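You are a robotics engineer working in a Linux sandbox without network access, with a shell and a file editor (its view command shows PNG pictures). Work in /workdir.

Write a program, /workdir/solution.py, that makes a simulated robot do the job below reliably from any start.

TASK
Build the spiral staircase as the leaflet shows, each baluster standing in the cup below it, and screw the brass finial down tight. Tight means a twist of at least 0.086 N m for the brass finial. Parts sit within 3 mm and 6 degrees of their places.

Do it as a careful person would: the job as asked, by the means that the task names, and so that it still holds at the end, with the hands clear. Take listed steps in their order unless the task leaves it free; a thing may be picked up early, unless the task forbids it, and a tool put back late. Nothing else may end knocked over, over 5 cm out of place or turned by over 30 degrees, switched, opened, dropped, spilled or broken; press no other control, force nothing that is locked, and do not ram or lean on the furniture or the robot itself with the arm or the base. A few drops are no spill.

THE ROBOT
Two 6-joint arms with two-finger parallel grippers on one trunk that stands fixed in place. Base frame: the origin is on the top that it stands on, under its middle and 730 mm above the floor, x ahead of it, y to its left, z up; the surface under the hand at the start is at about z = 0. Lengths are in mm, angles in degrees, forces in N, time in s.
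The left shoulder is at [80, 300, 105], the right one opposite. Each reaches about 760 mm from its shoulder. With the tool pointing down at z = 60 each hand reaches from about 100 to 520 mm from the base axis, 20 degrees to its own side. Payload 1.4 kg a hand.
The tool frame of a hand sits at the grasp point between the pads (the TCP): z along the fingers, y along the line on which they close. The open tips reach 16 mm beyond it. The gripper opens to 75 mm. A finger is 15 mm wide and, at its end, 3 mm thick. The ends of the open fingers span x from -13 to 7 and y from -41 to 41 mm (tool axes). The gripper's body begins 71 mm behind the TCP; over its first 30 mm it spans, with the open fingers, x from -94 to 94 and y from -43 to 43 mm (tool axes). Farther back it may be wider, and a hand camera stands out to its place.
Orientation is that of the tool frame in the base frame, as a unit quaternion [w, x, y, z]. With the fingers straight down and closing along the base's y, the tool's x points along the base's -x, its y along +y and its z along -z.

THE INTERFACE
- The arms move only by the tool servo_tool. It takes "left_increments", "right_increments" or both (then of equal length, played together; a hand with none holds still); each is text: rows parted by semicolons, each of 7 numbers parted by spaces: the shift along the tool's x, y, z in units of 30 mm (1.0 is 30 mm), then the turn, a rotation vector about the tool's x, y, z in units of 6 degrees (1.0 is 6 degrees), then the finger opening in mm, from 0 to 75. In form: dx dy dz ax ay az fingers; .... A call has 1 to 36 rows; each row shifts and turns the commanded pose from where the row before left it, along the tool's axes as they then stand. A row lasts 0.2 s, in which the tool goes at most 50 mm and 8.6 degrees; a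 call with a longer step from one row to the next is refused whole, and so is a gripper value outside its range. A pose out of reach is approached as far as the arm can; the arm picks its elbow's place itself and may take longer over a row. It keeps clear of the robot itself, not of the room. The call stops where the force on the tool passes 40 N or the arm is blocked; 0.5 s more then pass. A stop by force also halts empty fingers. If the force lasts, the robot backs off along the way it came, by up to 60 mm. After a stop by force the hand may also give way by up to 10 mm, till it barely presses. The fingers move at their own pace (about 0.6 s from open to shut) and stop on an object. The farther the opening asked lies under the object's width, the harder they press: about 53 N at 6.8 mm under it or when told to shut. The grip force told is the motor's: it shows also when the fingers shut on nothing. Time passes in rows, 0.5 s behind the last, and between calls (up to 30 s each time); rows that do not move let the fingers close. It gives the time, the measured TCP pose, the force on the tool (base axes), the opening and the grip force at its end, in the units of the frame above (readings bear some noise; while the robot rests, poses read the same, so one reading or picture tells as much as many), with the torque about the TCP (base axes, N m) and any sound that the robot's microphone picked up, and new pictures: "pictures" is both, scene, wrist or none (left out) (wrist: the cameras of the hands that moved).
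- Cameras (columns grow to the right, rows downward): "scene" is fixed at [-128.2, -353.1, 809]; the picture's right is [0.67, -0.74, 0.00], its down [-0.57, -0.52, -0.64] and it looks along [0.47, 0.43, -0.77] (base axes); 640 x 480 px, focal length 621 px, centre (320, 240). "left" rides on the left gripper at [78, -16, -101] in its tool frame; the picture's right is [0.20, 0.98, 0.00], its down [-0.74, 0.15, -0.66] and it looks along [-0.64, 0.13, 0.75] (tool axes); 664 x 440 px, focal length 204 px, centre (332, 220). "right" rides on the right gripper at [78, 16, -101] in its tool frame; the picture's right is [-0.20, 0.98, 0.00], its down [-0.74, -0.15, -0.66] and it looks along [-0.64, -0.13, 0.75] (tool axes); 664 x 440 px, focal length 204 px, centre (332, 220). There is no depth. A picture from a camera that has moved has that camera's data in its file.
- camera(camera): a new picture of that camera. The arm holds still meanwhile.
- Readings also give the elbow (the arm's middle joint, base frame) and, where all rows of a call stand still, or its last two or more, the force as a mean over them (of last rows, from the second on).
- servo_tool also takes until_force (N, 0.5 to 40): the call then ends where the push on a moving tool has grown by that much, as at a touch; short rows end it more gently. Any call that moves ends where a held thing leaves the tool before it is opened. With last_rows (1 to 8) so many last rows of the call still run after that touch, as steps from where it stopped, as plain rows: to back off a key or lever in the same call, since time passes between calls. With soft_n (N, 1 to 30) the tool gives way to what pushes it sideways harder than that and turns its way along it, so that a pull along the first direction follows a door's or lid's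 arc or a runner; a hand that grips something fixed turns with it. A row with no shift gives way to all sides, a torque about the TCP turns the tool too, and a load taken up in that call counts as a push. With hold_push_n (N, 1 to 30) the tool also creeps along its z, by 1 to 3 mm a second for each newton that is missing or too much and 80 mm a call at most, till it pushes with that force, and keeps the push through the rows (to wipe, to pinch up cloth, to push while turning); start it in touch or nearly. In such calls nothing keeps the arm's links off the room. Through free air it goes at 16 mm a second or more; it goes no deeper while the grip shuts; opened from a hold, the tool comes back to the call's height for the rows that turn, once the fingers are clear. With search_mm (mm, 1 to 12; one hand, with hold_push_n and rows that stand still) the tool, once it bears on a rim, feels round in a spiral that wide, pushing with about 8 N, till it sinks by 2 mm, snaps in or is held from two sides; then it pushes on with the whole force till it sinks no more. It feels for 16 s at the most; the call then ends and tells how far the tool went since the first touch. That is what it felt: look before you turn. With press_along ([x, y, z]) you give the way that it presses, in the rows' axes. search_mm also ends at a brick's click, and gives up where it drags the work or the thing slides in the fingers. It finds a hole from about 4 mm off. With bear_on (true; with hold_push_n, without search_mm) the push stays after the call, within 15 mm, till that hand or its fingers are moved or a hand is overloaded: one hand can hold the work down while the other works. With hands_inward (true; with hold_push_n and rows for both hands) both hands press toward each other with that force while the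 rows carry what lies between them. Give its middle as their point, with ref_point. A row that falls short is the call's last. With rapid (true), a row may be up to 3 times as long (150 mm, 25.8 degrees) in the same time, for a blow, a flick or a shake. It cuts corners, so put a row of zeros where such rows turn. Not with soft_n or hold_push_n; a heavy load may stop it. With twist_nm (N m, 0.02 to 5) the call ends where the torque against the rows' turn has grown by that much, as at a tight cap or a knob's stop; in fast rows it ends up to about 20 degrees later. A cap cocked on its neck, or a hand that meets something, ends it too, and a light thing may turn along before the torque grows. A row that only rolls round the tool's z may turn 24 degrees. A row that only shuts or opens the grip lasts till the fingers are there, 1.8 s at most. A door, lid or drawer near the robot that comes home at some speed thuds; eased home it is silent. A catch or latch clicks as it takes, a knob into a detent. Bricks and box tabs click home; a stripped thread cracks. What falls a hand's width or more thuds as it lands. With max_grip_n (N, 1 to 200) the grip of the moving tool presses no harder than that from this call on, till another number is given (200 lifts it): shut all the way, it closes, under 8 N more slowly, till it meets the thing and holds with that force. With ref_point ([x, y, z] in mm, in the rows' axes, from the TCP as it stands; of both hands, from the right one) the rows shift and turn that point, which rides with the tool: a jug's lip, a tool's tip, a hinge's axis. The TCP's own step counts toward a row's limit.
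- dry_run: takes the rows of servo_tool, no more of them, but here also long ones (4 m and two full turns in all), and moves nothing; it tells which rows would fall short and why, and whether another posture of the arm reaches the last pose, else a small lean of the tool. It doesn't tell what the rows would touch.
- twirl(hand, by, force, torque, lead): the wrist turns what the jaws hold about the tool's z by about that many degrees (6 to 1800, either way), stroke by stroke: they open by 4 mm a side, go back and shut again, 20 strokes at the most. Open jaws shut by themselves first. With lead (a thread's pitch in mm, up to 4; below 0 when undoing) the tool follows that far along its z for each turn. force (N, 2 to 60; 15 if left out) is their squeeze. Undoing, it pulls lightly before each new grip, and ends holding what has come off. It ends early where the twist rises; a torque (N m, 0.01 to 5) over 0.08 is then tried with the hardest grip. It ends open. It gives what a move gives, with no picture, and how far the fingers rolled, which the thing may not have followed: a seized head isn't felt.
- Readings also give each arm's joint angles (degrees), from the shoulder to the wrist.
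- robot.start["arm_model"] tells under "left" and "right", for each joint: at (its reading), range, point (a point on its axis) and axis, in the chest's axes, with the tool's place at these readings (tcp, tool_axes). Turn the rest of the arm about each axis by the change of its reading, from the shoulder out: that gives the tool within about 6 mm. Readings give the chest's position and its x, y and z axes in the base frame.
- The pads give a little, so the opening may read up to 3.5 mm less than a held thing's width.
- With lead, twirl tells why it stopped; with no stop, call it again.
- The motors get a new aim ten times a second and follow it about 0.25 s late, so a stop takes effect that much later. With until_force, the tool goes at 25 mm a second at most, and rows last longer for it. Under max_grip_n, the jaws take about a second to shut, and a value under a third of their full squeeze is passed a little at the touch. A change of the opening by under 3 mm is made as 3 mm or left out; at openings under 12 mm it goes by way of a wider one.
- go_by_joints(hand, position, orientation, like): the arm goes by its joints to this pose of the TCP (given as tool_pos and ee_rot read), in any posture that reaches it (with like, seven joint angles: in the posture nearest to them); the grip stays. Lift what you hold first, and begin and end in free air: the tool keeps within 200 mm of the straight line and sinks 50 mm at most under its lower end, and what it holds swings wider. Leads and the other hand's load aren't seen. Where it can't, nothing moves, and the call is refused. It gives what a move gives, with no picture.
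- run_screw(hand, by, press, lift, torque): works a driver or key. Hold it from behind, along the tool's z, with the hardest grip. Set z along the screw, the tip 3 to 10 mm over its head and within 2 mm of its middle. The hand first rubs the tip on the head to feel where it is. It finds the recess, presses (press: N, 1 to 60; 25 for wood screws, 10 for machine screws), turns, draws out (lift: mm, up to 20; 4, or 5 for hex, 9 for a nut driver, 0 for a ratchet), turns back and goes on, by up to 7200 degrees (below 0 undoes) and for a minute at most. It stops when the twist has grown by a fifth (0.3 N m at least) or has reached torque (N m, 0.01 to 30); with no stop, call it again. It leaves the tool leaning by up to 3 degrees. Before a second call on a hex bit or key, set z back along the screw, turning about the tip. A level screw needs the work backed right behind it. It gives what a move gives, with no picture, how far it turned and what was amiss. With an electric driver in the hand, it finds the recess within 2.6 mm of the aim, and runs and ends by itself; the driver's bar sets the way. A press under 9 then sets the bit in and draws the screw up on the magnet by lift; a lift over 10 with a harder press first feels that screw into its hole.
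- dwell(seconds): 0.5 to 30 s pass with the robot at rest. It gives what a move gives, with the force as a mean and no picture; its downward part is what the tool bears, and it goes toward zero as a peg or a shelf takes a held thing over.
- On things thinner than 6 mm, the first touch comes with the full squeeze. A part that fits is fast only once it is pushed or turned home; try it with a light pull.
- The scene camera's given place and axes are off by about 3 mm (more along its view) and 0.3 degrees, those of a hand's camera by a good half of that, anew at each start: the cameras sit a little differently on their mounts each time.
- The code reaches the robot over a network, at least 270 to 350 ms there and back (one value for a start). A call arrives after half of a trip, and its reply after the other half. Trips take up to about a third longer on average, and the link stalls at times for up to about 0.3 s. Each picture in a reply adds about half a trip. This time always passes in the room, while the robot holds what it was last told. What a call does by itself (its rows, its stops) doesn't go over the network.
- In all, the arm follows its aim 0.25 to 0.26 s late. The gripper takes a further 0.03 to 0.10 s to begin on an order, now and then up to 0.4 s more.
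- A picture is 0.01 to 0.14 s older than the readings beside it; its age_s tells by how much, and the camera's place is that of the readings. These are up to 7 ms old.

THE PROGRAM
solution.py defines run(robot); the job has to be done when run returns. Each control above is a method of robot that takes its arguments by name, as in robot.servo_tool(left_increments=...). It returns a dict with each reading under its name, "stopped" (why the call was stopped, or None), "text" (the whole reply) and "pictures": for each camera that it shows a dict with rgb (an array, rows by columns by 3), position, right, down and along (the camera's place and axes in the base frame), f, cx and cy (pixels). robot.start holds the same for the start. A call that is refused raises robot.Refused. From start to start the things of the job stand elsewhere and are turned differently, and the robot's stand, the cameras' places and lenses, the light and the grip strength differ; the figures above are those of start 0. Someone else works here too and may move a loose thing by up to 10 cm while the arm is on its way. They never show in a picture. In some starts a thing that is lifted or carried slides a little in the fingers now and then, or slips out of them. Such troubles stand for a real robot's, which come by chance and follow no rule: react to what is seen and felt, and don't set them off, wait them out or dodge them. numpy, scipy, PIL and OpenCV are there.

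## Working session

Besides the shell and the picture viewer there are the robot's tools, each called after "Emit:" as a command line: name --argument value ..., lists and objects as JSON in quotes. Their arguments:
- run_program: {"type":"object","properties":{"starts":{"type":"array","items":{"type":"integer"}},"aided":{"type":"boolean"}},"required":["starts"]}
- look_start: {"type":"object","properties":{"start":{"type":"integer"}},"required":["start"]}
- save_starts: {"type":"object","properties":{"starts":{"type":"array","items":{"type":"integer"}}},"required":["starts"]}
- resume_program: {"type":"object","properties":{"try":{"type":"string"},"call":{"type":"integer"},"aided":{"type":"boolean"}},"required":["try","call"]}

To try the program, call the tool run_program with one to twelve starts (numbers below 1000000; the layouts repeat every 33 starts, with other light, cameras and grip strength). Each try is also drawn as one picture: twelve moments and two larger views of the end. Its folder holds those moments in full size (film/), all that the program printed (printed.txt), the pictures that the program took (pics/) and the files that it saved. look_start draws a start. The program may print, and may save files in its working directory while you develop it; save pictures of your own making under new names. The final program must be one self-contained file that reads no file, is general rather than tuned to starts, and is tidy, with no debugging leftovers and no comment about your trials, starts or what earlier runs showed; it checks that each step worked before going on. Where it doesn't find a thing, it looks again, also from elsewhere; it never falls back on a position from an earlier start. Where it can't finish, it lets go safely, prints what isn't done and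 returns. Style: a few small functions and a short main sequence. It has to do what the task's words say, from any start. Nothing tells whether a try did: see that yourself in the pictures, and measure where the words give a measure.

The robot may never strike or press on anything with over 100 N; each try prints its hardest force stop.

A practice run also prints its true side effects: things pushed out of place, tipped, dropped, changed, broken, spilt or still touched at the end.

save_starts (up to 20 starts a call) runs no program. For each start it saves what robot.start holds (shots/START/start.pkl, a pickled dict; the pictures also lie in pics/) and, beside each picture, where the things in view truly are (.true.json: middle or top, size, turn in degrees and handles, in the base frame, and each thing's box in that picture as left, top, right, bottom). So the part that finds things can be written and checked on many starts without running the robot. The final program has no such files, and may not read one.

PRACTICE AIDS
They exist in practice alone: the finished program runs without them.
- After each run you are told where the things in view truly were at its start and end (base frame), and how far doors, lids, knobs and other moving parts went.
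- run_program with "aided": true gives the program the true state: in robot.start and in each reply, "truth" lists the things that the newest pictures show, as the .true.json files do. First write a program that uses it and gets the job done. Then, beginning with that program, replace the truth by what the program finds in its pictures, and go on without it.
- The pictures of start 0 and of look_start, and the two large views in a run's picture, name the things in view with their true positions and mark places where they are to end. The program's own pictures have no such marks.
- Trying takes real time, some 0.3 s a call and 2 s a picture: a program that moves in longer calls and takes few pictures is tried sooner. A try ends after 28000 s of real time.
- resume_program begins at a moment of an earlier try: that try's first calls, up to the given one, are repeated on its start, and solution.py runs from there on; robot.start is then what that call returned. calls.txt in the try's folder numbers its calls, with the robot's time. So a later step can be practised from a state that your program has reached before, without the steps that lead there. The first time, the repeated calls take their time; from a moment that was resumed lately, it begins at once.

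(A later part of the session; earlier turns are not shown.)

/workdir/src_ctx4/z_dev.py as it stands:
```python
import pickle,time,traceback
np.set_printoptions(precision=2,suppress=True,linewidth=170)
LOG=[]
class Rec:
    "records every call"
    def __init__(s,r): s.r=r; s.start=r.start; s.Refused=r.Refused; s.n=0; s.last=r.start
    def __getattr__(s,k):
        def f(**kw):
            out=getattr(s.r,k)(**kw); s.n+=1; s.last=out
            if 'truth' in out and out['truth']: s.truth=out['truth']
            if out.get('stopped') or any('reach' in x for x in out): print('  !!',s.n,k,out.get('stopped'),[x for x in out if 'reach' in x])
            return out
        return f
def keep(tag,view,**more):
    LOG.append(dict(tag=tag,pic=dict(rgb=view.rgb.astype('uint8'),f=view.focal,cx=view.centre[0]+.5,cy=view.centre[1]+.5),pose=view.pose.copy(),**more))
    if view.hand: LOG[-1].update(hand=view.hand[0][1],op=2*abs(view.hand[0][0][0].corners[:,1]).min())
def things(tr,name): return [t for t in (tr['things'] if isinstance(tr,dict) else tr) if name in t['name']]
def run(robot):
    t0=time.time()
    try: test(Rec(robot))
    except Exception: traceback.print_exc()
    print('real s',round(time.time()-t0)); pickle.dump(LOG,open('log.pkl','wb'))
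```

```bash
cd /workdir; cat src/h_work.py
```

```text
# ---------------------------------------------------------------- taking and putting down

SQUEEZE = 40.0


def hiders(parts, pose):
    """The solids of those parts that stand near enough to a pose to hide what is there."""
    return [(part.kind.solids, part.pose) for part in parts if norm((part.pose - pose)[:3, 3]) < 130]


def across(view, prior, pose):
    """The pose, put as far from the camera as the prior: one view does not tell how far off a round thing is."""
    ray = unit(pose[:3, 3] - view.eye)
    return shift(*ray * (ray @ (prior - pose)[:3, 3])) @ pose


def in_hand(arm, view, edges):
    """The pose of the held part, by its edges in a view."""
    doubt = [2.5, 1.5, 2.5, 1.5, 0.4 if arm.load.kind is FINIAL else 2.5, 1.5]
    hand = fuse([(view, 0, (place(arm.grasp, edges[0]), *edges[1:]))], [arm.pose()], [doubt])[0]
    return across(view, arm.pose() @ arm.grasp, hand @ arm.grasp) if arm.load.kind.round else hand @ arm.grasp


def trace_load(arm, view, others):
    """Fits the held part's outline. If the part has turned in the fingers, the grip on it counts as a new one."""
    def fit(spin):
        return trace(view, kind.solids, arm.pose() @ turn(*spin) @ arm.load.pose, [2, 2, 2, 3, 3, 3], 8, others)

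    kind = arm.load.kind
    found = fit((0, 0, 0))
    if found[1] < kind.share:
        axes = arm.load.pose[:3, 2], np.array([0, 1, 0])
        turned = max((fit(angle * axis) for axis in axes for angle in (-30, -20, -10, 10, 20, 30)), key=lambda fit: fit[1])
        if turned[1] > max(found[1] + 0.12, kind.share):
            arm.load.pose = arm.grasp = inv(arm.pose()) @ turned[0]
            arm.hold = Grip(inv(arm.grasp), arm.hold.width, arm.hold.cost)
            return turned
    return found


def sink(arm, by):
    """Corrects how far off the held part is, where it shows higher by so much than a touch tells."""
    ray = unit((arm.load.pose - arm.mount)[:3, 3])
    slope = arm.pose()[2, :3] @ ray
    arm.load.pose = arm.grasp = shift(*-ray * by * slope / max(slope ** 2, 0.15)) @ arm.load.pose


def refit(room, arm, part, reach):
    """Corrects the pose of a loose part by a look from the hand. Tells whether the part is there."""
    view, others = arm.look(), hiders(without(room.parts, part), part.pose)
    doubt = [3, 3, 0.2, 0.3, 0.3, 3] if part.lying() else [3, 3, 1.5, 2, 2, 3]
    fits = [trace(view, part.kind.at_rest, guess, doubt, reach, others) for guess in either_way(part.kind, part.pose)]
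    pose, share, _ = fits[-1] if fits[-1][1] > fits[0][1] + 0.07 else fits[0]
    there = share > part.kind.share - 0.15
    part.pose = pose if there else part.pose
    return there


def approach(room, arm, part, grip):
    """Brings the open fingers round a part, looking at it on the way."""
    arm.grip(grip.opening)
    axis = part.pose[:3, 2]
    far = room.comfort(arm, [backed(part.pose @ grip.pose, distance) for distance in (60, 80)]).min() > 10
    room.travel(arm, arm.solve(backed(part.pose @ grip.pose, 80 if far else STANDOFF)))
    part.lost = not refit(room, arm, part, 14)
    if part.lost:
        raise Trouble(f"the {part.kind.name} is not where it was")
    for distance in (STANDOFF, 10, 0)[not far:]:
        if axis @ part.pose[:3, 2] < 0:
            raise Trouble(f"the {part.kind.name} lies the other way round")
        arm.reach(backed(part.pose @ grip.pose, distance), max(distance / 4, 2))
        if distance:
            refit(room, arm, part, 5)


def take(room, arm, part, grip, threaded=False):
    """Picks a part up and measures how it lies in the fingers."""
    room.failures[grip] += 1
    approach(room, arm, part, grip)
    goal = arm.goal()
    if part.lying():  # fingertips on the table tell how deep it lies between them
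        arm.tremble(arm.line(shift(z=-4 - arm.tips(goal)) @ goal, 2))
        goal = shift(z=arm.tips(arm.pose()) + part.kind.rests[1][2, 3] - part.middle()[2]) @ goal
    arm.grasp = shift(*(inv(arm.pose()) @ goal)[:3, 3] * [1, 0, 1]) @ inv(grip.held.pose)
    arm.grip(0, SQUEEZE)
    room.loose.remove(part)
    arm.load, arm.hold, arm.threaded, arm.mishaps = Part(part.kind, arm.grasp), grip.held, threaded, 0
    arm.tremble(arm.line(shift(z=LOW if threaded else LIFT / 2) @ arm.goal(), 2.5))
    if not threaded:
        arm.settle(arm.line(shift(z=LIFT / 2) @ arm.goal()))
    view, expected = arm.look(), arm.pose() @ arm.load.pose
    _, share, edges = trace_load(arm, view, hiders(room.parts, expected))
    if share < part.kind.share - 0.08:
        arm.mishaps += 1
        raise Trouble(f"the {part.kind.name} lies askew in the fingers")
    arm.load.pose = arm.grasp = inv(arm.pose()) @ in_hand(arm, view, edges)
    if part.lying():
        sink(arm, (arm.pose() @ arm.load.pose - expected)[2, 3])
    room.failures[grip] -= 1


def back_off(arm):
    """Draws the hand back and up, as far as the joints allow."""
    path = arm.solve(between(arm.goal(), backed(arm.goal(), STANDOFF)))
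    arm.settle(path[slack(path) > -6])


def let_go(room, arm):
    """Opens the fingers and backs off. The part is among the loose ones again."""
    part, arm.load, arm.threaded = Part(arm.load.kind, arm.pose() @ arm.load.pose), None, False
    room.loose.append(part)
    arm.grip(arm.hold.opening)
    back_off(arm)
    return part


def put_down(room, arm, pose):
    """Lays the held part on the table."""
    goal = pose @ inv(arm.load.pose)
    goal[2, 3] -= place(pose, arm.load.kind.corners)[:, 2].min()
    room.travel(arm, arm.solve(shift(z=45) @ goal))
    arm.reach(shift(z=10) @ goal)
    arm.tremble(arm.line(shift(z=-1) @ goal, 2))
    part = let_go(room, arm)
    part.lost = not refit(room, arm, part, 10)


def restage(room, arm, part, grip, pose):
    """Moves a part to where the left hand can do better with it."""
    take(room, arm, part, grip)
    put_down(room, arm, pose)


def set_aside(room, arm):
    """Lays the held part on a free place of the table."""
    _, _, pose = Plan(room, arm.load.kind, room.parts).best_place(arm, [arm.hold], [0], room.parts)
    if pose is None:
        raise Trouble(f"there is no place for the {arm.load.kind.name}")
    put_down(room, arm, pose)


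# ---------------------------------------------------------------- bringing a part to its seat

def outlines(room, part, below):
    """Corrects a part's pose by a look from the left hand. Gives the view, its edges, and pose and edges of a part below it."""
    left, hold = room.left, room.left.hold
    view, near = left.look(), hiders(without(without(room.parts, below), part), part.pose)
    behind = [*near, (below.kind.solids, below.pose)]
    pose, share, edges = trace_load(left, view, behind) if left.load else trace(view, part.kind.solids, part.pose, [2] * 6, 8, behind)
    if left.hold is not hold:
        raise Trouble(f"the {part.kind.name} has turned in the fingers")
    mark, mark_share, mark_edges = trace(view, below.kind.seated, below.pose, [2, 2, 1, 0.1, 0.1, 2], 10,
                                         [*near, (part.kind.solids, pose)])
    part.lost = share < 0.3
    if part.lost:
        raise Trouble(f"the {part.kind.name} is not where it should be")
    part.pose = in_hand(left, view, edges) if left.load else pose
    return view, edges, *((mark, mark_edges) if mark_share > 0.3 else (below.pose, None))


def sight_entry(room, part):
    """Looks at a part near the pole's tip and corrects its pose. Gives its seat as it shows from there."""
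    (seat, entry), tip = room.next_seat(part.kind), room.base @ shift(z=POLE)
    rod = Kind("pole", 0, [post((0, 0, 0), 2.8, -min(110, entry), 0, BRASS)], [(0, 0, 0, 3)])
    mark = room.built[-1] if part.kind is FINIAL else Part(rod, tip)
    view, _, found, edges = outlines(room, part, mark)
    if edges is None or len(edges[0]) < 20:
        return sight(room, part)
    return shift(*(across(view, tip, found @ inv(mark.pose) @ tip) - tip)[:3, 3]) @ seat


def sight(room, part):
    """Looks at a part near its seat and corrects its pose and the base's. Gives the seat as it shows from there."""
    (seat, entry), below = room.next_seat(part.kind), room.built[-1 if len(room.built) > 2 else 0]
    view, edges, mark, mark_edges = outlines(room, part, below)
    tiles = tile_edges(view, mark @ inv(below.pose) @ room.base)
    off, height, angle = standing(mark @ inv(below.pose) @ seat, part.pose)
    threaded = room.left.threaded or (off < 6 and height < entry - 1)
    room.built[0].lost = not threaded and mark_edges is None
    if room.built[0].lost:
        raise Trouble("the base is not where it should be")
    sightings = [(view, index, found) for index, found in enumerate((tiles, mark_edges, edges)[:2 + threaded]) if found is not None]
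    if sightings:
        poses = [room.base, below.pose, seat @ shift(z=height) @ turn(z=angle)]
        doubts = [[2, 2, 1, 0.3, 0.3, 2], [0.1, 0.1, 0.1, 0.2, 0.2, 0.1 if below.kind is BASE else 2], [0.3, 0.3, 3, 2, 2, 3]]
        base, mark, pose = fuse(sightings, poses, doubts, stacked=3)
        part.pose, seat = pose if threaded else part.pose, mark @ inv(below.pose) @ seat
        room.move_base(levelled(base))
    return seat


def sight_load(room, at_entry=False):
    """Looks how the held part lies in the left hand. Gives its seat, and how it stands to that."""
    left = room.left
    part = Part(left.load.kind, left.pose() @ left.load.pose)
    seat = sight_entry(room, part) if at_entry else sight(room, part)
    left.load.pose = inv(left.pose()) @ part.pose
    return seat, standing(seat, part.pose)


def over(arm, seat, height, angle):
    """The tool pose that holds the load at some height and turn over its seat."""
    return seat @ shift(z=height) @ turn(z=angle) @ inv(arm.load.pose)


def touch_down(room, plan, angle):
    """Stands the newel post on the tiles, or the finial on the pole's tip, beside its place.

    Level with what it stands on, it shows how far off it is."""
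    left, on_pole = room.left, plan.kind is FINIAL
    seat, hover = sight_load(room, on_pole)[0], plan.entry + HOVER
    level, aside, bearings = (plan.entry, 6, (90, -90)) if on_pole else (0, 17, (60, 90, 120, -60, -90, -120))
    spots = [seat @ shift(*polar(aside, angle + by, 0)) for by in bearings]
    spot = max((spot for spot in spots if abs((inv(room.base) @ spot)[:2, 3]).max() < 68),
               key=lambda spot: room.comfort(left, over(left, spot, level, angle)))
    left.reach(over(left, spot, hover, angle))
    free = left.lag()
    for depth in (5, 9, 13, 17):
        left.tremble(left.line(over(left, spot, level - depth, angle), 2))
        if left.lag() > free + 4:
            break
    _, (_, height, _) = sight_load(room, on_pole)
    sink(left, np.clip(height - level, -8, 8))
    left.settle(left.line(over(left, spot, hover, angle)))
    left.reach(over(left, room.next_seat(plan.kind)[0], hover, angle))


def thread(room, plan, angle):
    """Sets the held part over the pole's tip or into its socket, trying nearer and farther if it does not go on."""
    left, depth, on_pole = room.left, max(plan.entry - 11, plan.kind.proud - 3), plan.kind is not NEWEL
    hover = over(left, plan.seat, plan.entry + HOVER, angle)
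    room.travel(left, left.solve(shift(z=18 * (room.comfort(left, shift(z=18) @ hover) > 3)) @ hover))
    left.trim()
    left.reach(hover)
    if plan.kind in (NEWEL, FINIAL):
        touch_down(room, plan, angle)
    away = unit((plan.seat - left.pose() @ left.mount)[:3, 3] * [1, 1, 0])
    for farther in (0, 2, -2, 3.5, -3.5, 0):
        for look in range(3):
            seat = shift(*farther * away) @ sight_load(room, on_pole)[0]
            if look and standing(seat, left.pose() @ left.load.pose)[0] < 1:
                break
            left.reach(over(left, seat, plan.entry + 5, angle), 1.2)
        left.tremble(left.line(over(left, seat, depth, angle), 1))
        seat, (off, height, _) = sight_load(room, on_pole)
        if off < 6 and -4 < height < depth + 5:
            left.threaded, left.mishaps = True, 0
            return depth
        left.reach(shift(z=plan.entry + 8 - depth) @ left.goal())
    room.built[0].lost = True
    raise Trouble(f"the {plan.kind.name} does not go on")


def lower(room, seat, way):
    """Carries the held part along the pole through (height, turn) steps.

    A bore that drags bends the arm upward and then jams, so the part leans against that, and anew wherever it binds."""
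    left, done, outward = room.left, 0, turn(z=bearing(seat[:3, 3] - room.left.root))
    offset = (inv(seat) @ left.pose() @ left.load.pose)[:2, 3]
    steps = [step for start, end in zip(way, way[1:])
             for step in np.linspace(start, end, int(max(abs(end - start) / [4, 3])) + 2)[1:]]

    def poses(stretch, lean):
        return [about(place(seat, (0, 0, height + 8)), turn(*place(outward, (*lean, 0)) * min(height / 25, 1)))
                @ over(left, seat @ shift(*offset * min(height / max(way[0, 0], 25), 1)), height, angle) for height, angle in stretch]

    for tries, lean in enumerate([(0, 0.7), (0, 1.6), (1.2, 1.2), (-1.2, 1.2), (0, 2.5), (2, 0.5), (-2, 0.5), (0, -0.5)]):
        if tries:
            left.tremble(left.line(poses([steps[done]], lean)[0], 4))
        while done < len(steps):
            left.follow(shaken(left.rows(poses((steps + steps[-1:] * 3)[done:done + 4], lean))))
            if left.lag() > 8:
                break
            done += 4
        else:
            return left.settle()
        done = int(np.clip(done + 2 - left.lag() // 4, 0, len(steps) - 1))
    left.tremble(left.line(poses([steps[done]], (0, 0))[0], 4))
    raise Trouble(f"the {left.load.kind.name} sticks on the pole")


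def set_home(room, angle):
    """Sets the held part down from just over its seat. At a turn of zero, the baluster's foot feels for its cup."""
    left, kind = room.left, room.left.load.kind
    for _ in range(3):
        seat, (_, _, now) = sight_load(room)
        turned = standing(seat, left.goal() @ left.load.pose)[2] + np.clip(wrap(angle - now), -8, 8)
        if kind.round or abs(now - angle) < 2.5:
            break
        left.settle(left.line(over(left, seat, LOW, turned)))
    feel = 0 if angle or kind.round else 1.2
    ahead, behind = (over(left, seat, kind.proud - 2.5, turned + aside) for aside in (feel, -feel))
    left.tremble(left.rows([*between(left.goal(), ahead, 1), *between(ahead, behind, 0.5)]))


def accept(room, part, seat):
    """Counts a part as built if its bore and, on a tread or the landing, the baluster's foot are in their places."""
    kind, first = part.kind, len(room.built) == 2
    sag = np.eye(4) if kind.round else about((0, 0, RISE / 2), turn(-1, 0.3) if first else turn(-0.3, 1.9))
    (off, height, angle), tilt = standing(seat, part.pose), (inv(seat @ sag) @ part.pose)[2]
    in_cup = tilt[2] > 0.996 if kind.round else abs(angle) < 3.9 and REACH * tilt[0] + height / 2 < 1.8
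    if off < 3 and -3.5 < height < kind.proud + 3.5 and in_cup:
        room.loose.remove(part)
        room.built.append(Part(kind, room.next_seat(kind)[0] @ sag))


def install(room, plan):
    """Brings the held part from anywhere down to its seat, or as near to it as this grip allows."""
    left, begun = room.left, room.left.threaded
    if begun and left.mishaps:
        sight_load(room)
    cost, way = plan.way_on()
    if begun:
        way = np.vstack([standing(plan.seat, left.pose() @ left.load.pose)[1:], *([way] if cost < np.inf else [])])
    elif cost == np.inf or left.mishaps > 1:
        return set_aside(room, left)
    else:
        way = np.minimum(way, [thread(room, plan, way[0, 1]), np.inf])
    if plan.kind not in (NEWEL, FINIAL):
        lower(room, room.next_seat(plan.kind)[0], np.vstack([way, (LOW, way[-1, 1])]))
    if plan.kind not in (NEWEL, FINIAL) or begun:
        set_home(room, way[-1, 1])
    part = let_go(room, left)
    accept(room, part, sight(room, part))


def advance(room, kind):
    """Takes the next step toward having a part of this kind in its place. One that lies on the base comes first."""
    if room.right.load:
        set_aside(room, room.right)
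    room.park(room.right)
    parts = [part for part in room.loose if part.kind is kind]
    begun = [part for part in parts if room.over_base(part)][:1]
    if not (parts or room.left.load):
        return search(room, kind, room.base[:3, 3])
    for room.margin in MARGINS:
        plan = Plan(room, kind, [part for part in room.parts if part not in begun])
        if room.left.load:
            if plan.way_on()[0] < np.inf:
                return install(room, plan)
        elif pick := plan.best_pick(begun or parts):
            return take(room, room.left, *pick, plan.threaded(pick[0].pose))
        elif plan.possible() and not (begun and plan.threaded(begun[0].pose)):
            room.park(room.left)
            if move := plan.best_restaging(begun or parts):
                return restage(room, *move)
    if not room.left.load:
        parts[room.dice.integers(len(parts))].lost = True
        raise Trouble(f"neither hand can get at the next {kind.name}")
    install(room, plan)


# ---------------------------------------------------------------- screwing the finial down

TWIST = 0.15  # N m at which a stroke ends
WRENCH = tool((0, 0, 13), 0, 56) @ shift(z=-7)  # the tool's pose in the frame of the finial's seat


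def orbit(room):
    """The tool poses of the longest clockwise stroke round the finial that is clear."""
    left, centre = room.left, room.built[-1].pose[:3, 3]
    poses = shift(*centre) @ joint_turns(2, bearing(centre - left.root) + np.arange(57, -58, -6)) @ WRENCH
    clear = room.comfort(left, [poses, backed(poses, STANDOFF)], opening=34, parts=room.built[:-1]).min(0) > MARGINS[0]
    poses = max((poses[run][clear[run]] for run in np.split(np.arange(len(poses)), np.flatnonzero(~clear))), key=len)
    if len(poses) < 6:
        raise Trouble("there is no room to turn the finial")
    return poses


def find_axis(room):
    """Looks at the finial from both ends of the stroke. Gives the gap that is left under it."""
    left, poses, (sleeve, finial), sightings = room.left, backed(orbit(room), STANDOFF), room.built[-2:], []
    left.hold = FINIAL.grips[0]
    left.grip(34)
    room.travel(left, left.solve(poses[-1]))
    for path in (poses[-1:], poses[::-1]):
        left.settle(left.rows(path))
        view = left.look()
        for index, part in enumerate((finial, sleeve)):
            pose = part.pose @ shift(z=3 * (part is finial))
            _, share, edges = trace(view, part.kind.solids, pose, [4, 4, 3, 0.1, 0.1, 1], 12, hiders(without(room.built, part), pose))
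            if share > 0.3:
                sightings.append((view, index, edges))
    if sum(index == 0 for _, index, _ in sightings) < 2:
        room.built[0].lost = True
        raise Trouble("the finial is not where it should be")
    top, below = fuse(sightings, [finial.pose @ shift(z=3), sleeve.pose], [[5, 5, 3, 0.1, 0.1, 1]] * 2, [0.5, 0.5, 0.5, 0.1, 0.1, 0.1])
    room.move_base(shift(*(top - finial.pose)[:2, 3]) @ room.base)
    return (top - below)[2, 3] - SLEEVE.height


def stroke(arm, poses):
    """Grips the finial, turns it through the poses and lets go. Tells whether the twist has ended the turn."""
    arm.grip(0, 45)
    if not arm.holding():
        raise Trouble("the fingers have missed the finial")
    path = np.array(arm.rows(shift(z=-1) @ poses))
    try:
        arm.follow((path[1:] + 0.8 * FRICTION * np.clip(np.diff(path, axis=0) / 0.3, -1, 1))[:7], twist_nm=TWIST)
    except Trouble:
        if "torque" not in (arm.reply["stopped"] or ""):
            raise
        arm.droop, droop = np.zeros(6), arm.droop
        arm.grip(34)
        arm.anchor()
        arm.droop = droop
        return True
    arm.follow(shaken([*path[7:], path[-1], path[-1]]))
    arm.grip(34)
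    return False


def tighten(room):
    """Screws the finial down until two strokes in a row end at the twist, with no gap left under it."""
    left, stops = room.left, 0
    for _ in range(16):
        gap = find_axis(room)
        if stops >= 2 and gap < 2.5:
            return
        poses, stops = orbit(room), 0
        left.reach(poses[0])
        for _ in range(5):
            stops = stops + 1 if stroke(left, poses) else 0
            here = np.argmin(norm(left.solve(poses) - left.aim, axis=1))
            left.settle(left.rows(poses[here::-1]))
            if stops >= 2:
                break
        back_off(left)
    raise Trouble("the finial does not get tight")


def untwist(room):
    """Turns the landing, and by their balusters the treads, back against the way in which the finial drags them."""
    left, landing, others = room.left, room.built[-3], without(room.built, room.built[-3])
    costs = access(room, left, LANDING, landing.pose @ joint_turns(2, [-5, 5]), LANDING.grips, others, 0).sum(0)
    if costs.min() == np.inf:
        raise Trouble("the landing is out of reach")
    grip = LANDING.grips[costs.argmin()]
    approach(room, left, landing, grip)
    left.grip(0, 15)
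    left.tremble(left.line(about(room.base[:3, 3], turn(z=8)) @ left.goal(), 1.5))
    left.grip(grip.opening)
    back_off(left)
    refit(room, left, landing, 5)
```

```bash
cd /workdir; cat src/i_main.py src/b_zparts.py src/c_arm.py
```

```text
# ---------------------------------------------------------------- the job

def steady(room, arm):
    """After trouble: lets go of what has slipped or will not move on the pole, or else backs off."""
    arm.reply, arm.mishaps = room.robot.dwell(seconds=0.5), arm.mishaps + 1
    if arm.load and (not arm.holding() or (arm.threaded and arm.mishaps > 3)):
        arm.aim = arm.reading()
        part = let_go(room, arm)
        part.lost = not refit(room, arm, part, 12)
    elif arm.load and not arm.threaded and arm.goal()[2, 3] < 320:
        arm.settle(arm.line(shift(z=25) @ arm.goal()))
    elif not arm.load and arm.opening == 0:
        arm.grip(40)
        back_off(arm)


def find_lost(room):
    """Looks for whatever is not where it was."""
    if room.built[0].lost:
        relocate(room)
        room.built[0].lost = False
    for part in [part for part in room.loose if part.lost]:
        room.loose.remove(part)
        search(room, part.kind, part.middle())


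def attempt(room, step, *arguments):
    """Does a step. Tells whether that went without trouble, and tidies up if not."""
    try:
        find_lost(room)
        room.shunned, room.margin = [], MARGINS[0]
        step(room, *arguments)
        return True
    except (Trouble, room.robot.Refused) as trouble:
        print(f"Trouble: {trouble}.")
    for arm in room.arms:
        with suppress(Trouble):
            steady(room, arm)
    return False


def build(room):
    """Puts the parts in place in their order, and tightens the finial."""
    for number, kind in enumerate(ORDER, 1):
        for _ in range(14):
            if len(room.built) <= number:
                attempt(room, advance, kind)
        if len(room.built) <= number:
            raise Trouble(f"part {number}, a {kind.name}, and those after it are not in place")
    for step in (tighten, untwist, tighten):
        if not any(attempt(room, step) for _ in range(4)) and step is tighten:
            raise Trouble("the finial is not tight")


def run(robot):
    room = Room(robot)
    try:
        survey(room)
        build(room)
        print("The staircase is built and the finial is tight.")
    except (Trouble, robot.Refused) as trouble:
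        print(f"Not done: {trouble}.")
    for arm in room.arms:
        with suppress(Trouble):
            if arm.load:
                (let_go if arm.threaded else set_aside)(room, arm)
            room.park(arm)
# ---------------------------------------------------------------- the parts (origin: bottom of the bore) and the hand

REACH, RISE, PITCH = 61.0, 17.0, 30.0  # from the pole to a baluster; height and angle from one tread to the next
KNOB, RAIL_END = (REACH, 0, 70.6), (55.8, -24.7, 57.1)
LANDING_POSTS = (0, 26.8, 53.6, 80.6)
FIRST_CUP, SOCKET = -75.0, -108.0  # bearings on the base


def plate(last):
    angles = np.linspace(-4, last, 6)
    return Solid([(polar(68, a, z), polar(2, a, z)) for a in angles for z in (13, RISE)])


def baluster(angle):
    foot = polar(REACH, angle, 0)
    return [post(foot, 1.73, RISE, 72), ball(foot + [0, 0, 73.4], 2.4, GREEN)]


def string(start, end, radius, spacing=7):
    """Beads (x, y, z, radius) along a line."""
    count = round(norm(np.subtract(end, start)) / spacing) + 1
    return np.c_[np.linspace(start, end, count), np.full(count, radius)]


def plate_beads(last):
    return [(*polar(r, a, 15), 6) for r in (30, 47, 62) for a in np.linspace(8, last - 5, round(r * last / 700))]


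class Grip:
    """A way to take a part: the tool's pose in the part's frame, the part's width there, and how unwelcome it is.

    Once the fingers have closed it counts as its `held` grip: a slanted one turns the part, a round part has no front."""

    def __init__(self, pose, width, cost, held=None, play=16):
        self.pose, self.width, self.cost, self.held, self.opening = pose, width, cost, held or self, round(width + play)


def grips(point, headings, leans, width, back=0, cost=0, slant=None):
    square = [Grip(tool(point, heading, lean) @ shift(z=-back), width, cost) for heading in headings for lean in leans]
    return square + [Grip(about(point, turn(*side * np.array(slant))) @ grip.pose, width, cost + 50, grip, 28)
                     for grip in square if slant for side in (-1, -0.5, 0.5, 1)]


def round_grips(height, width, leans, back=0):
    """The grips on a round part: from all sides as it stands, and from above as it lies."""
    standing = grips((0, 0, height), [0], leans, width, back)
    return [*standing, *(Grip(turn(z=a) @ grip.pose, width, 0, grip) for grip in standing for a in range(20, 360, 20)),
            *grips((0, 0, height), [0], range(60, 136, 15), width, 7, 10, slant=(36, 0, 0)),
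            *grips((0, 0, height), [180], range(-135, -44, 15), width, 7, 20, slant=(36, 0, 0))]


class Kind:
    """A sort of part: solids for fitting its outline, beads for finding it and for keeping clear of it.

    ups: the directions that may point up as it lies on the table, the handiest first."""

    def __init__(self, name, height, solids, beads, more_beads=(), ups=((-1, 0, 0),), grips=(), holder=(), crown=()):
        self.name, self.height, self.solids, self.colour, self.grips = name, height, solids, solids[0].colour, grips
        self.skeleton, self.beads = np.vstack(beads), np.vstack([*beads, *more_beads])
        self.corners = np.vstack([solid.corners for solid in solids])
        self.at_rest, self.seated = [*solids, *holder], [*solids, *crown]  # with what shows close by before and after the job
        self.round = not self.beads[:, :2].any()
        self.share = 0.42 if self.colour == BRASS else 0.62  # of its outline that has to show for it to count as found
        self.proud = 7.0 if self.colour == BRASS else 0.0  # how far over its seat it stands until it is screwed down
        self.rests = [self.resting(np.array(up, float)) for up in [(0, 0, 1), *ups]]

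    def resting(self, up):
        """The pose in which it lies on the table with a direction up and its first bead over the origin."""
        pose = turn(*unit(np.cross(up, (0, 0, 1))) * np.degrees(np.arccos(unit(up)[2])))
        return shift(*-place(pose, self.beads[0])[:2], -place(pose, self.corners)[:, 2].min()) @ pose


STEP = [post((0, 0, 0), 8.85, 0, RISE), box((8, 54.9), (-1.5, 1.5), (1.3, 13), GREEN),
        post((REACH, 0, 0), 1.73, 1.5, 13), bar(KNOB, RAIL_END, 1.46), *baluster(0)]
STEP_BEADS = [(0, 0, 8.5, 10.5), string((18, 0, 6), (48, 0, 6), 5, 10),
              string((REACH, 0, 24), (REACH, 0, 73), 2.5), string(KNOB, RAIL_END, 2)[1:]]
STEP_GRIPS = [*grips((REACH, 0, 34), range(-200, -34, 15), (50, 58, 68), 3.5, back=10, cost=15),
              *grips((0, 0, 11), (*range(-30, 61, 15), *range(150, 241, 15)), (-20, 0, 20, 40, 56, 62), 17.7, back=9, cost=15),
              *grips((58.4, -12.4, 60), (-12, 168), range(-20, 61, 10), 28.4, cost=30)]
RIGHTING_GRIPS = [grip for z in (40, 52) for side in (1, -1)
                  for grip in grips((REACH, 0, z), range(0, 360, 15), side * np.arange(30, 151, 15), 3.5, back=10, cost=60)]
RAILS = [(polar(REACH, a, 70.2), polar(REACH, b, 70.2)) for a, b in zip(LANDING_POSTS, LANDING_POSTS[1:])]
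LEANS = (40, 50, 60, 70, 35, 20, 5, -10, -25)

TREAD = Kind("tread", RISE, [*STEP, plate(34.5), post(polar(REACH, PITCH, 0), 4.55, RISE, 20.3)],
             STEP_BEADS, plate_beads(34.5), [(-6, -30, 95), (-12, 92, 38), (59, 38, -71), (40, -75, -52)],
             [*grips(polar(REACH, -3.5, 62), (78, -102), LEANS, 3.5, slant=(0, 0, 36)), *STEP_GRIPS])
LANDING = Kind("landing", RISE, [*STEP, plate(86), *(bar(*ends, 1.46) for ends in RAILS),
                                 *(solid for angle in LANDING_POSTS[1:] for solid in baluster(angle))],
               [*STEP_BEADS, *(string(*ends, 2)[1:-1] for ends in RAILS),
                *(string(polar(REACH, a, 24), polar(REACH, a, 73), 2.5) for a in LANDING_POSTS[1:])],
               plate_beads(86), [(-5, -19, 98), (-12, 92, 38), (98, -20, -7), (-84, -53, -8), (59, 46, -67)],
               [*grips(polar(REACH, 77, 62), (157, -23), LEANS, 3.5, slant=(0, 0, 36)),
                *(grip for a in LANDING_POSTS[:3] for grip in grips(polar(59.5, a, 62), (a + 90, a - 90), LEANS, 6)),
                *STEP_GRIPS])
SLEEVE = Kind("sleeve", 56, [post((0, 0, 0), 6.5, 0, 56)], [string((0, 0, 6), (0, 0, 51), 7)],
              grips=round_grips(42, 13, (40, 50, 20)), crown=[post((0, 0, 0), 2.8, 56, 68, BRASS)])
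NEWEL = Kind("newel post", 68, [post((0, 0, 0), 3.45, 10, 57), post((0, 0, 0), 2.45, 0, 10), ball((0, 0, 63.3), 4.3, BRASS)],
             [string((0, 0, 16), (0, 0, 58), 4.5)], [(0, 0, 4, 4.5), (0, 0, 65, 5)],
             grips=round_grips(44, 7, (30, 40, 20)), holder=[post((0, 0, 0), 7, -1, 15, None)])
FINIAL = Kind("finial", 34, [post((0, 0, 0), 8.3, 0, 17, BRASS), ball((0, 0, 26.6), 7.4, BRASS)],
              [string((0, 0, 5), (0, 0, 27), 9)], ups=[(-1, 0, 0), (-1, 0, 0.35), (-1, 0, -0.35)],
              grips=[*round_grips(10, 16.6, (45,), 7),
                     *(Grip(turn(y=-90) @ grip.pose, 34, 40) for grip in grips((17, 0, 0), (90, -90), range(-20, 50, 15), 34, 7))])
BASE = Kind("base", 0, [post(polar(REACH, SOCKET, 0), 6, 0, 10), post(polar(REACH, FIRST_CUP, 0), 4.4, 0, 3.5)],
            [string((0, 0, 0), (0, 0, POLE - 3), 4),
             *(string((x, -66, -12), (x, 66, -12), 15, 22) for x in range(-66, 67, 22))])
ORDER = [NEWEL, *[TREAD] * 7, LANDING, SLEEVE, FINIAL]


class Part:
    """A part and its pose; `lost` if it has to be looked for."""

    def __init__(self, kind, pose, lost=False):
        self.kind, self.pose, self.lost = kind, pose, lost

    def beads(self):
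        return place(self.pose, self.kind.beads)

    def middle(self):
        return place(self.pose, self.kind.skeleton[:, :3]).mean(0)

    def side(self):
        """The number of the rest that it lies in: more than 1 if a tread or the landing has fallen over."""
        return 1 if self.kind.round else 1 + int(np.argmax([rest[2, :3] @ self.pose[2, :3] for rest in self.kind.rests[1:]]))

    def lying(self):
        return self.kind.round and abs(self.pose[2, 2]) < 0.7


@lru_cache(maxsize=None)
def hand_solids(opening):
    """The fingers and the gripper's body, in the tool's frame."""
    sections = [(16, -6, 0, 3), (-12, -24, 0, 8), (-45, -50, 3, 22), (-71, -72, 3, 25)]
    fingers = [Solid([(x, side * (opening / 2 + y), z) for z, back, inner, outer in sections
                      for x in (back, 7) for y in (inner, outer)]) for side in (1, -1)]
    half = max(45, opening / 2 + 26)
    body = Solid([(x, y, z) for x, front in ((-96, -58), (9, -69)) for y in (-half, half) for z in (front, -97)])
    return [*fingers, body, post((-44, 0, 0), 32, -135, -95, None)]


# ---------------------------------------------------------------- arms

FRICTION = np.array([0.45, 0.75, 1.0, 1.1, 0.7, 0.7])  # degrees by which each joint trails its command
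SHAKE = FRICTION * [1, 1, -1, 1, 1, 1]


def shaken(path, strength=1.2):
    """A path with a light shake, which keeps the joints from sticking."""
    return [*(joints + strength * (-1) ** (i // 2) * SHAKE for i, joints in enumerate(path)), path[-1]]


class Arm:
    """One arm. Poses are true ones: `bias` corrects the joint readings, `stand` the place of its foot."""

    def __init__(self, robot, name):
        self.robot, self.name, self.side = robot, name, 1 if name == "left" else -1
        self.root = np.array([60, 300 * self.side, 0])
        self.reply, self.opening, self.mishaps = robot.start, 75.0, 0
        self.threaded = False  # whether what it holds is on the pole or in its socket
        self.load = self.hold = None  # the part in the hand, with its pose in the tool's frame, and the grip on it
        self.grasp = np.eye(4)  # that pose as it was first measured
        self.bias, self.stand, self.droop = np.zeros(6), np.eye(4), np.zeros(6)
        self.aim = self.sent = self.reading()
        self.mount = self.given_mount = inv(self.pose()) @ camera_pose(robot.start["pictures"][name])

    def reading(self):
        return np.delete(self.reply[self.name + "_joint angles"], 2)

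    def width(self):
        return self.reply[self.name + "_opening"]

    def holding(self):
        return self.hold is not None and max(2, self.hold.width - 4) < self.width() < self.hold.width + 4

    def frames(self, joints):
        return [self.stand @ frame for frame in links(self.side, joints + self.bias)]

    def pose(self):
        return self.frames(self.reading())[-1]

    def goal(self):
        return self.frames(self.aim)[-1]

    def lag(self):
        """By how much the tool stays above its goal."""
        return (self.pose() - self.goal())[2, 3]

    def tips(self, pose):
        """How high the fingertips are at a tool pose."""
        return place(pose, hand_solids(self.opening)[0].corners)[:, 2].min()

    def solve(self, poses):
        return inverse(self.side, inv(self.stand) @ poses) - self.bias

    def anchor(self):
        """Ties the robot's commanded pose to the aim kept here."""
        self.sent, self.droop = np.clip(self.aim, LOWEST + 0.5, HIGHEST - 0.5), np.zeros(6)
        pose = forward(self.side, self.sent)
        self.reply = self.robot.go_by_joints(hand=self.name, position=pose[:3, 3].tolist(), orientation=quaternion_of(pose))

    def follow(self, path, **options):
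        """Moves through joint positions, one to a row."""
        for first in range(0, len(path), 36):
            part = np.array(path[first:first + 36])
            sent = np.clip(part - self.droop, LOWEST + 0.5, HIGHEST - 0.5)
            poses = forward(self.side, [self.sent, *sent])
            rows = [[*step[:3, 3] / 30, *rotation(step) / 6, self.opening] for step in inv(poses[:-1]) @ poses[1:]]
            text = ";".join(" ".join(f"{value:.6f}" for value in row) for row in rows)
            self.reply = self.robot.servo_tool(**{self.name + "_increments": text}, **options)
            self.aim, self.sent = part[-1], sent[-1]
            if self.reply["stopped"] or any("reach" in key for key in self.reply):
                self.aim = self.sent = self.reading()
                raise Trouble(f"the {self.name} arm was stopped: {self.reply['stopped'] or 'out of reach'}")
            if self.load and not self.holding():
                raise Trouble(f"the {self.load.kind.name} has slipped from the {self.name} hand")

    def swing(self, start, end, step=35.0):
        """The rows of a straight way in joint space."""
        for count in range(1, 200):
            path = np.linspace(start, end, count + 1)
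            poses = forward(self.side, path)
            if all(norm(move[:3, 3]) <= step and norm(rotation(move)) <= 7 for move in inv(poses[:-1]) @ poses[1:]):
                break
        return list(path[1:])

    def checked(self, path):
        if slack(np.array(path)).min() < -1.5:
            raise Trouble(f"the {self.name} arm cannot reach a pose")
        return list(path)

    def rows(self, poses):
        return self.checked(self.solve(poses))

    def line(self, pose, step=10.0, angle=4.0):
        """The rows of a straight way in space."""
        return self.rows(between(self.goal(), pose, step, angle))

    def settle(self, path=(), strength=1.5):
        """Follows the path, then frees the joints from their friction with a fading shake."""
        end = path[-1] if len(path) else self.aim
        sizes = np.repeat(np.linspace(strength, 0.6, 6) * (-1) ** np.arange(6), 2)
        self.follow([*path, *(end + size * SHAKE for size in sizes), end])

    def tremble(self, path, strength=1.2):
        self.settle(shaken(path, strength), strength)

    def trim(self, tolerance=2.0):
        """Makes up for the sag of the joints, in free air."""
        for _ in range(2):
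            if norm((self.pose() - self.goal())[:3, 3]) > tolerance:
                self.droop = np.clip(self.droop + 0.7 * (self.reading() - self.aim), -1.5, 1.5)
                self.settle()

    def reach(self, pose, tolerance=2.0):
        """Goes straight to a pose through free air."""
        start = self.goal()
        self.settle(self.line(pose))
        if norm((self.pose() - pose)[:3, 3]) > 16:
            self.settle(self.line(start))
            raise Trouble(f"something is in the way of the {self.name} hand")
        self.trim(tolerance)

    def grip(self, opening, force=200):
        self.opening = opening
        self.follow([self.aim], max_grip_n=force)

    def look(self):
        view = View(self.robot.camera(camera=self.name)["pictures"][self.name])
        view.arm, view.joints, view.opening = self, self.reading(), round(self.width())
        return self.place_view(view)

    def place_view(self, view):
        pose = self.frames(view.joints)[-1]
        view.pose, view.hand = pose @ self.mount, [(hand_solids(view.opening), pose)]
        return view


def calibrate(arm, sightings, bases):
    """Corrects an arm's model by its (joints, base in the camera, index into bases) sightings.

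    The first pose of the base stays as it is. Gives the others refined, and how badly it all agrees."""
    joints, seen, indices = (np.array(column) for column in zip(*sightings))
    doubt = np.r_[np.repeat([2.5, 1.5, 0.2, 20, 1], [6, 3, 3, 3, 2]), np.tile([30, 30, 2, 1, 1, 10], len(bases) - 1)]

    def apply(x):
        arm.bias, arm.mount = x[:6].copy(), arm.given_mount @ shift(*x[6:9]) @ turn(*x[9:12])
        arm.stand = shift(*x[12:15]) @ about(arm.root, turn(*x[15:17]))
        return np.array([bases[0], *(base @ shift(*by[:3]) @ turn(*by[3:]) for base, by in zip(bases[1:], x[17:].reshape(-1, 6)))])

    def misses(x):
        poses = apply(x)[indices] @ inv(arm.mount @ seen)
        return np.r_[np.ravel(arm.solve(poses) - joints) / 0.15, x / doubt]

    fit = least_squares(misses, 0 * doubt, loss="soft_l1", x_scale=doubt, max_nfev=40)
    return list(apply(fit.x)), fit.cost
```

```bash
cd /workdir; cat tmp/s18.py | cut -c1-220; cat tmp/plan.py | cut -c1-200; cat src/z_dev.py | cut -c1-200
```

```text
exec(open('tmp/s12.py').read())
r=Run('036_start9'); room=r.room(262); L=room.left; v=r.view((266,'left')); L.pose=lambda:r.V[266,'left']['hand']
t0=time.time(); f=trace_load(L,v,hiders(room.parts,L.pose()@L.load.pose)); print(f[1],time.time()-t0,L.hold in TREAD.grips,bearing(f[0][:3,0]),[t for t in r.V[266,'left']['truth'] if t['centre'][2]>60 and 'tread' in t['n
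for room.margin in MARGINS:
    p=Plan(room,TREAD,room.parts); print(room.margin,p.way_on()[0], p.best_place(L,[L.hold],[0],room.parts)[::2])
print(free_spots(room,L,room.parts)[:,:2].tolist())
r=Run('036_start7'); room=r.room(570); part=[p for p in room.loose if p.kind is TREAD][0]; print(part.side(),part.pose[2,:3],part.middle())
for k in range(4):
    t0=time.time()
    for room.margin in MARGINS:
        p=Plan(room,TREAD,room.parts); pick=p.best_pick([part]); m=None if pick else p.best_restaging([part])
        if pick or m: break
    print(room.margin,'%.0fs'%(time.time()-t0),pick and gname(pick[1]),m and (m[0].name,gname(m[2]),m[3][:3,3],m[3][2,:3]))
    if not m: break
    part.pose=m[3]; R=TREAD.rests[part.side()]; part.pose=shift(*m[3][:2,3])@turn(z=bearing(m[3][:3,0])-bearing(R[:3,0]))@R
exec(open('dev.py').read())
CEN={'stair tread':(TREAD,(29.5,6.4,36.5)),'stair landing':(LANDING,(29.5,21,36.5)),'pole sleeve':(SLEEVE,(0,0,28)),'newel post':(NEWEL,(0,0,34)),'brass finial':(FINIAL,(0,0,17))}
def alltruth(s):
    T={}
    for f in glob.glob(f'shots/{s}/pics/*.true.json'):
        for t in json.load(open(f))['things']: T[t['name'],tuple(t['centre'])]=t
    return list(T.values())
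def true_room(s):
    class R: start=pickle.load(open(f'shots/{s}/start.pkl','rb'))
    room=Room(R); T=alltruth(s); b=[t for t in T if t['name']=='tiled stair base'][0]
    room.built=[Part(BASE,shift(*b['centre'][:2],DECK)@turn(z=b['yaw']))]
    sl=[t for t in T if 'sleeve' in t['name'] or 'newel' in t['name']]
    x0,y0=(sl[0]['centre'][0],sl[0]['centre'][1]+50*('newel' in sl[0]['name'])) if sl else (242,{6:120,25:320}[s])
    for t in T:
        if t['name'] in CEN:
            k,c=CEN[t['name']]
            if k.round: P=turn(z=t['yaw'] if k is not FINIAL else (s*97)%360)@turn(y=t['tilt'])
            else:
                r=rotation(k.rests[1]); P=turn(*unit(r)*t['tilt']); P=turn(z=t['yaw']-bearing(P[:3,0]))@P
            room.loose.append(Part(k,shift(*t['centre'])@P@shift(*-np.array(c))))
    e=y0-322; room.walls=[[(0,-1,0,y0+345)],[(-1,0,.2,x0+283),(0,-1,0,y0-140),(0,0,1,-275)],[(0,1,0,-(e-15)),(0,0,1,-88),(-1,0,0,x0+160)],[(-1,0,.2,x0+283),(0,1,0,-(e-25))],[(0,1,0,-e),(0,0,1,-20),(-1
    for a in room.arms: a.aim=a.solve(tool(a.root+polar(180,20*a.side*(a.side<0),250),20*a.side*(a.side<0),35))
    return room
def gname(g): return '~'*(g.held is not g)+gname0(g.held)
def gname0(g): return '%s%.0f/%.0f'%('h' if g.width==17.7 else 'e' if g.width==28.4 else 'b' if g.cost else '',bearing(-g.pose[:3,0]) if abs(g.pose[2,2])>.99 else bearing(g.pose[:3,1])-90,np.degrees(n
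if __name__=='__main__' and len(sys.argv)>1:
  for s in map(int,sys.argv[1:]):
    room=true_room(s); t0=time.time(); out=[]
    for kind in (NEWEL,*[TREAD]*7,LANDING,SLEEVE,FINIAL):
        parts=[p for p in room.loose if p.kind is kind]; note=''; pick=0
        for i in range(3*bool(parts)):
            pick=move=None
            for room.margin in MARGINS:
                plan=Plan(room,kind,room.parts); pick=plan.best_pick(parts)
                if pick: break
                move=plan.possible() and plan.best_restaging(parts)
                if move: break
            if room.margin<3: note+=' m%d'%room.margin
            if pick or not move: break
            arm,part,g,pose=move; note+=' S%s(%s)'%(arm.name[0],gname(g)); part.pose=pose
        if pick:
            part,g=pick; room.loose.remove(part); c,way=plan.way_down(g.held); d=0 if kind.round else way[-1,1]; note+=' %s d%d c%d'%(gname(g),d,c)
            for _ in range(4):
                if d:
                    part.pose=plan.seat@turn(z=d)
                    for room.margin in MARGINS:
                        plan=Plan(room,kind,room.parts); pk=plan.best_pick([part])
                        if pk: break
                    if room.margin<3: note+=' m%d'%room.margin
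                    if not pk: note+='>FAIL'; break
                    g=pk[1]; d=plan.way_down(g,part.pose)[1][-1,1]; note+='>%s d%d'%(gname(g),d)
        elif pick is None: note+=' FAIL %s'%[p.middle()[:2].round() for p in parts]; room.loose.remove(parts[0])
        else: note+=' -'
        room.built.append(Part(kind,room.next_seat(kind)[0])); out.append(kind.name[:2]+note)
    print(s,round(time.time()-t0),'|'.join(out),flush=True)


# ======== development only
import pickle,time,traceback,base64,builtins
np.set_printoptions(precision=1,suppress=True,linewidth=200)
LOG=[]; TXT=open('log.txt','w'); KINDS=dict(tread=TREAD,landing=LANDING,sleeve=SLEEVE,newel=NEWEL,finial=FINIAL,base=BASE); NAME={v:k for k,v in KINDS.items()}
class Rec:
    def __init__(s,r): s.r=r; s.start=r.start; s.Refused=r.Refused; s.n=0; s.last=r.start; s.truth=[]
    def __getattr__(s,k):
        def f(**kw):
            out=getattr(s.r,k)(**kw); s.n+=1; s.last=out if 'time_s' in out else s.last
            if out.get('truth'): t=out['truth']; s.truth=[x for x in (t['things'] if isinstance(t,dict) else t) if any(w in x['name'] for w in KINDS)]
            odd={x:out[x] for x in out if not x.startswith(('left_','right_','chest','time','text','stopped','pictures','truth','arm_model','taken','stops so','left j','right j')) or 'reach' in x}
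            if out.get('stopped') or odd: say('  !!',k,str(out.get('stopped'))[:90],str(odd)[:150])
            return out
        return f
def say(*a): builtins.print('%4d %5.0f'%(REC.n,REC.last.get('time_s',0)),*a,file=TXT,flush=True)
def print(*a): say(*a); OUT.append(' '.join(map(str,a)))
OUT=[]
def gname(g):
    h=g.held; return '~'*(h is not g)+'%s%.0f/%.0f'%('h' if h.width==17.7 else 'e' if h.width==28.4 else 'b' if h.cost else '',bearing(h.pose[:3,1])-90,np.degrees(np.arctan2(-h.pose[2,0],-h.pose[2,2])
def brief(x):
    if isinstance(x,Part): return '%s@%s'%(NAME[x.kind],x.pose[:3,3].round())
    if isinstance(x,Grip): return gname(x)
    if isinstance(x,(Arm,Kind)): return x.name
    if isinstance(x,np.ndarray): return str(x[:3,3]) if x.shape==(4,4) else str(x) if x.size<7 else '..'
    if isinstance(x,(tuple,list)): return '('+' '.join(map(brief,x))+')' if len(x)<5 else '..'
    if isinstance(x,(float,np.floating)): return '%.1f'%x
    return '' if isinstance(x,(Room,Plan,View)) else str(x)
def spy(name,before=True,after=None):
    f=globals()[name]
    def g(*a,**k):
        if before: say(name,*map(brief,a))
        r=f(*a,**k)
        if after: after(r,*a)
        return r
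    globals()[name]=g
_look=Arm.look
def look(arm):
    v=_look(arm); v.n=(REC.n,arm.name); LOG.append(dict(tag='view',n=v.n,pose=v.pose,hand=v.hand[0][1],op=v.opening,q=v.joints,truth=REC.truth)); return v
Arm.look=look
_settle=Arm.settle
def settle(arm,*a,**k):
    _settle(arm,*a,**k); LOG.append(dict(tag='rest',n=REC.n,arm=arm.name,aim=arm.aim,sent=arm.sent,q=arm.reading(),lag=(arm.pose()-arm.goal())[:3,3],load=bool(arm.load)))
Arm.settle=settle
_follow=Arm.follow; LAGS=[]
def follow(arm,path,**k):
    _follow(arm,path,**k)
    if len(path)<=5 and len(path)>1: LAGS.append('%.0f'%(arm.pose()-arm.goal())[2,3])
Arm.follow=follow
spy('lower',False,lambda r,room,seat,way:(say('   lags',*LAGS,'way',way[[0,-1]].round().tolist()),LAGS.clear()))
SHARES=[]
def traced(r,view,solids,pose,doubt,reach=0,others=()):
    if hasattr(view,'n'):
        k=next((n for n,x in KINDS.items() if x.solids is solids or x.at_rest is solids or x.seated is solids),'rod'); SHARES.append('%s%s%.2f'%(view.n[1][0].upper(),k[0],r[1]))
        LOG.append(dict(tag='trace',n=view.n,kind=k,prior=pose,fit=r[0],share=r[1],vpose=view.pose,hand=view.hand[0][1],op=view.opening,len=-solids[0].corners[:,2].min()))
spy('trace',False,traced)
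def shares(): s=' '.join(SHARES[-4:]); SHARES.clear(); return s
def lag(arm): return 'lag%s'%(arm.pose()-arm.goal())[:3,3]
def inhand(arm): d=arm.hold.pose@arm.load.pose; return 'hand%s%s w%.1f'%(d[:3,3],rotation(d),arm.width())
def true(kind,near):
    T=[t for t in REC.truth if NAME[kind] in t['name']]
    if not T: return ''
    t=min(T,key=lambda t:norm(np.array(t['centre'])-near)); return 'T%s y%d t%d'%(np.array(t['centre']).astype(int),t['yaw'],t['tilt'])
CEN={TREAD:(29.5,6.4,36.5),LANDING:(29.5,21,36.5),SLEEVE:(0,0,28),NEWEL:(0,0,34),FINIAL:(0,0,17),BASE:(0,0,95)}
def versus(kind,pose): c=place(pose,CEN[kind]); return '%s %s y%.0f %s'%(NAME[kind],c,bearing(pose[:3,0]),true(kind,c))
for _n in ('put_down','restage','thread','lower','set_home','set_aside','touch_down','search','relocate','tighten','steady','study'): spy(_n)
spy('take',True,lambda r,room,arm,*a:say('   took',inhand(arm),shares()))
spy('refit',False,lambda r,room,arm,part,reach:say('   refit',r,versus(part.kind,part.pose),lag(arm),shares()))
spy('sight_load',False,lambda r,room,*a:say('   sight',(inv(r[0])@room.left.pose()@room.left.load.pose)[:3,3],'a%.1f'%r[1][2],inhand(room.left),lag(room.left),shares(),'base',room.base[:2,3],true(BASE
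spy('accept',False,lambda r,room,part,seat:say('   accept',part not in room.loose,(inv(seat)@part.pose)[:3,3],rotation(inv(seat)@part.pose),versus(part.kind,part.pose),shares()))
spy('find_axis',False,lambda r,room:say('   axis gap %.1f'%r,versus(FINIAL,room.built[-1].pose),true(BASE,0),shares()))
spy('stroke',False,lambda r,arm,poses,*a:say('   stroke',len(poses),r,lag(arm)))
spy('find_parts',False,lambda r,room,*a:say('   found; missing',[k.name for k in set(ORDER) if room.missing(k)>0]))
def surveyed(r,room):
    say('walls',np.array([*(w[0][3] for w in room.walls),room.walls[1][1][3]]),'base',room.base[:3,3],'%.0f'%bearing(room.base[:3,0]))
    for a in room.arms: say(a.name,a.bias,a.stand[:3,3],rotation(a.stand))
    REC.truth=list({tuple(t['centre']):t for e in LOG if e['tag']=='view' for t in e['truth']}.values())
    for p in room.parts: say('   ',versus(p.kind,p.pose))
spy('survey',False,surveyed)
def freeze(room):
    part=lambda p:p and (NAME[p.kind],p.pose.copy(),p.lost)
    arms=[{**{k:v for k,v in a.__dict__.items() if k not in('robot','reply','load','hold')},'load':part(a.load),'hold':a.load and (a.load.kind.grips.index(a.hold) if a.hold in a.load.kind.grips else (
    return pickle.dumps(dict(arms=arms,loose=[part(p) for p in room.loose],built=[part(p) for p in room.built],walls=room.walls,mast=room.mast,n=REC.n))
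def thaw(robot,blob):
    S=pickle.loads(blob); part=lambda p:p and Part(KINDS[p[0]],p[1],p[2]); room=Room.__new__(Room); room.robot=robot; room.dice=np.random.default_rng(0); room.failures=Counter(); room.shunned=[]; room
    for d in S['arms']:
        a=Arm.__new__(Arm); a.mishaps=0; a.threaded=False; a.__dict__.update(d); a.robot=robot; a.reply=robot.start; a.load=part(d['load']); a.grasp=d.get('grasp',a.load and a.load.pose); a.hold=a.loa
    room.left,room.right=room.arms=tuple(arms); room.loose=[part(p) for p in S['loose']]; room.built=[part(p) for p in S['built']]; room.walls=S['walls']; room.mast=S['mast']; robot.n=S['n']; return r
_attempt=attempt
class Enough(Exception): pass
LIMIT=99; TROUBLES=99
def attempt(room,step,*a):
    LOG.append(dict(tag='state',n=REC.n,blob=freeze(room))); say('STEP',len(room.built),*map(brief,a),'cpu %.0f mem %d'%(time.process_time(),__import__('resource').getrusage(0).ru_maxrss/1e3)); ROOM[:
    if len(room.built)>LIMIT or sum(o.startswith('Trouble') for o in OUT)>=TROUBLES: raise Enough
    return _attempt(room,step,*a)
_run=run; ROOM=[]; STATE=None
def run(robot):
    global REC
    t0=time.time(); REC=Rec(robot)
    try:
        if STATE: build(thaw(REC,base64.b64decode(STATE)))
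        else: _run(REC)
    except Enough: pass
    except Exception: say(traceback.format_exc()); OUT.append(traceback.format_exc()[-150:])
    builtins.print('built',len(ROOM[0].built)-1 if ROOM else None,'real',round(time.time()-t0),'troubles',sum(o.startswith('Trouble') for o in OUT),OUT[-1:]); pickle.dump(LOG,open('log.pkl','wb'))
def stack(tag):
    T=sorted([t for t in REC.truth if t['centre'][2]>45],key=lambda t:t['centre'][2]); b=[t for t in T if 'base' in t['name']]
    if b: say('   STACK',tag,b[0]['centre'][:2],b[0]['yaw'],*('%s%d:%d/%d'%(t['name'].split()[-1][0],t['centre'][2],wrap(t['yaw']-b[0]['yaw']+75-30*round((t['centre'][2]-50)/17)) if 'stair' in t['name
for _n in ('find_axis','untwist'): spy(_n,False,lambda r,*a,_n=_n:stack(_n))
```

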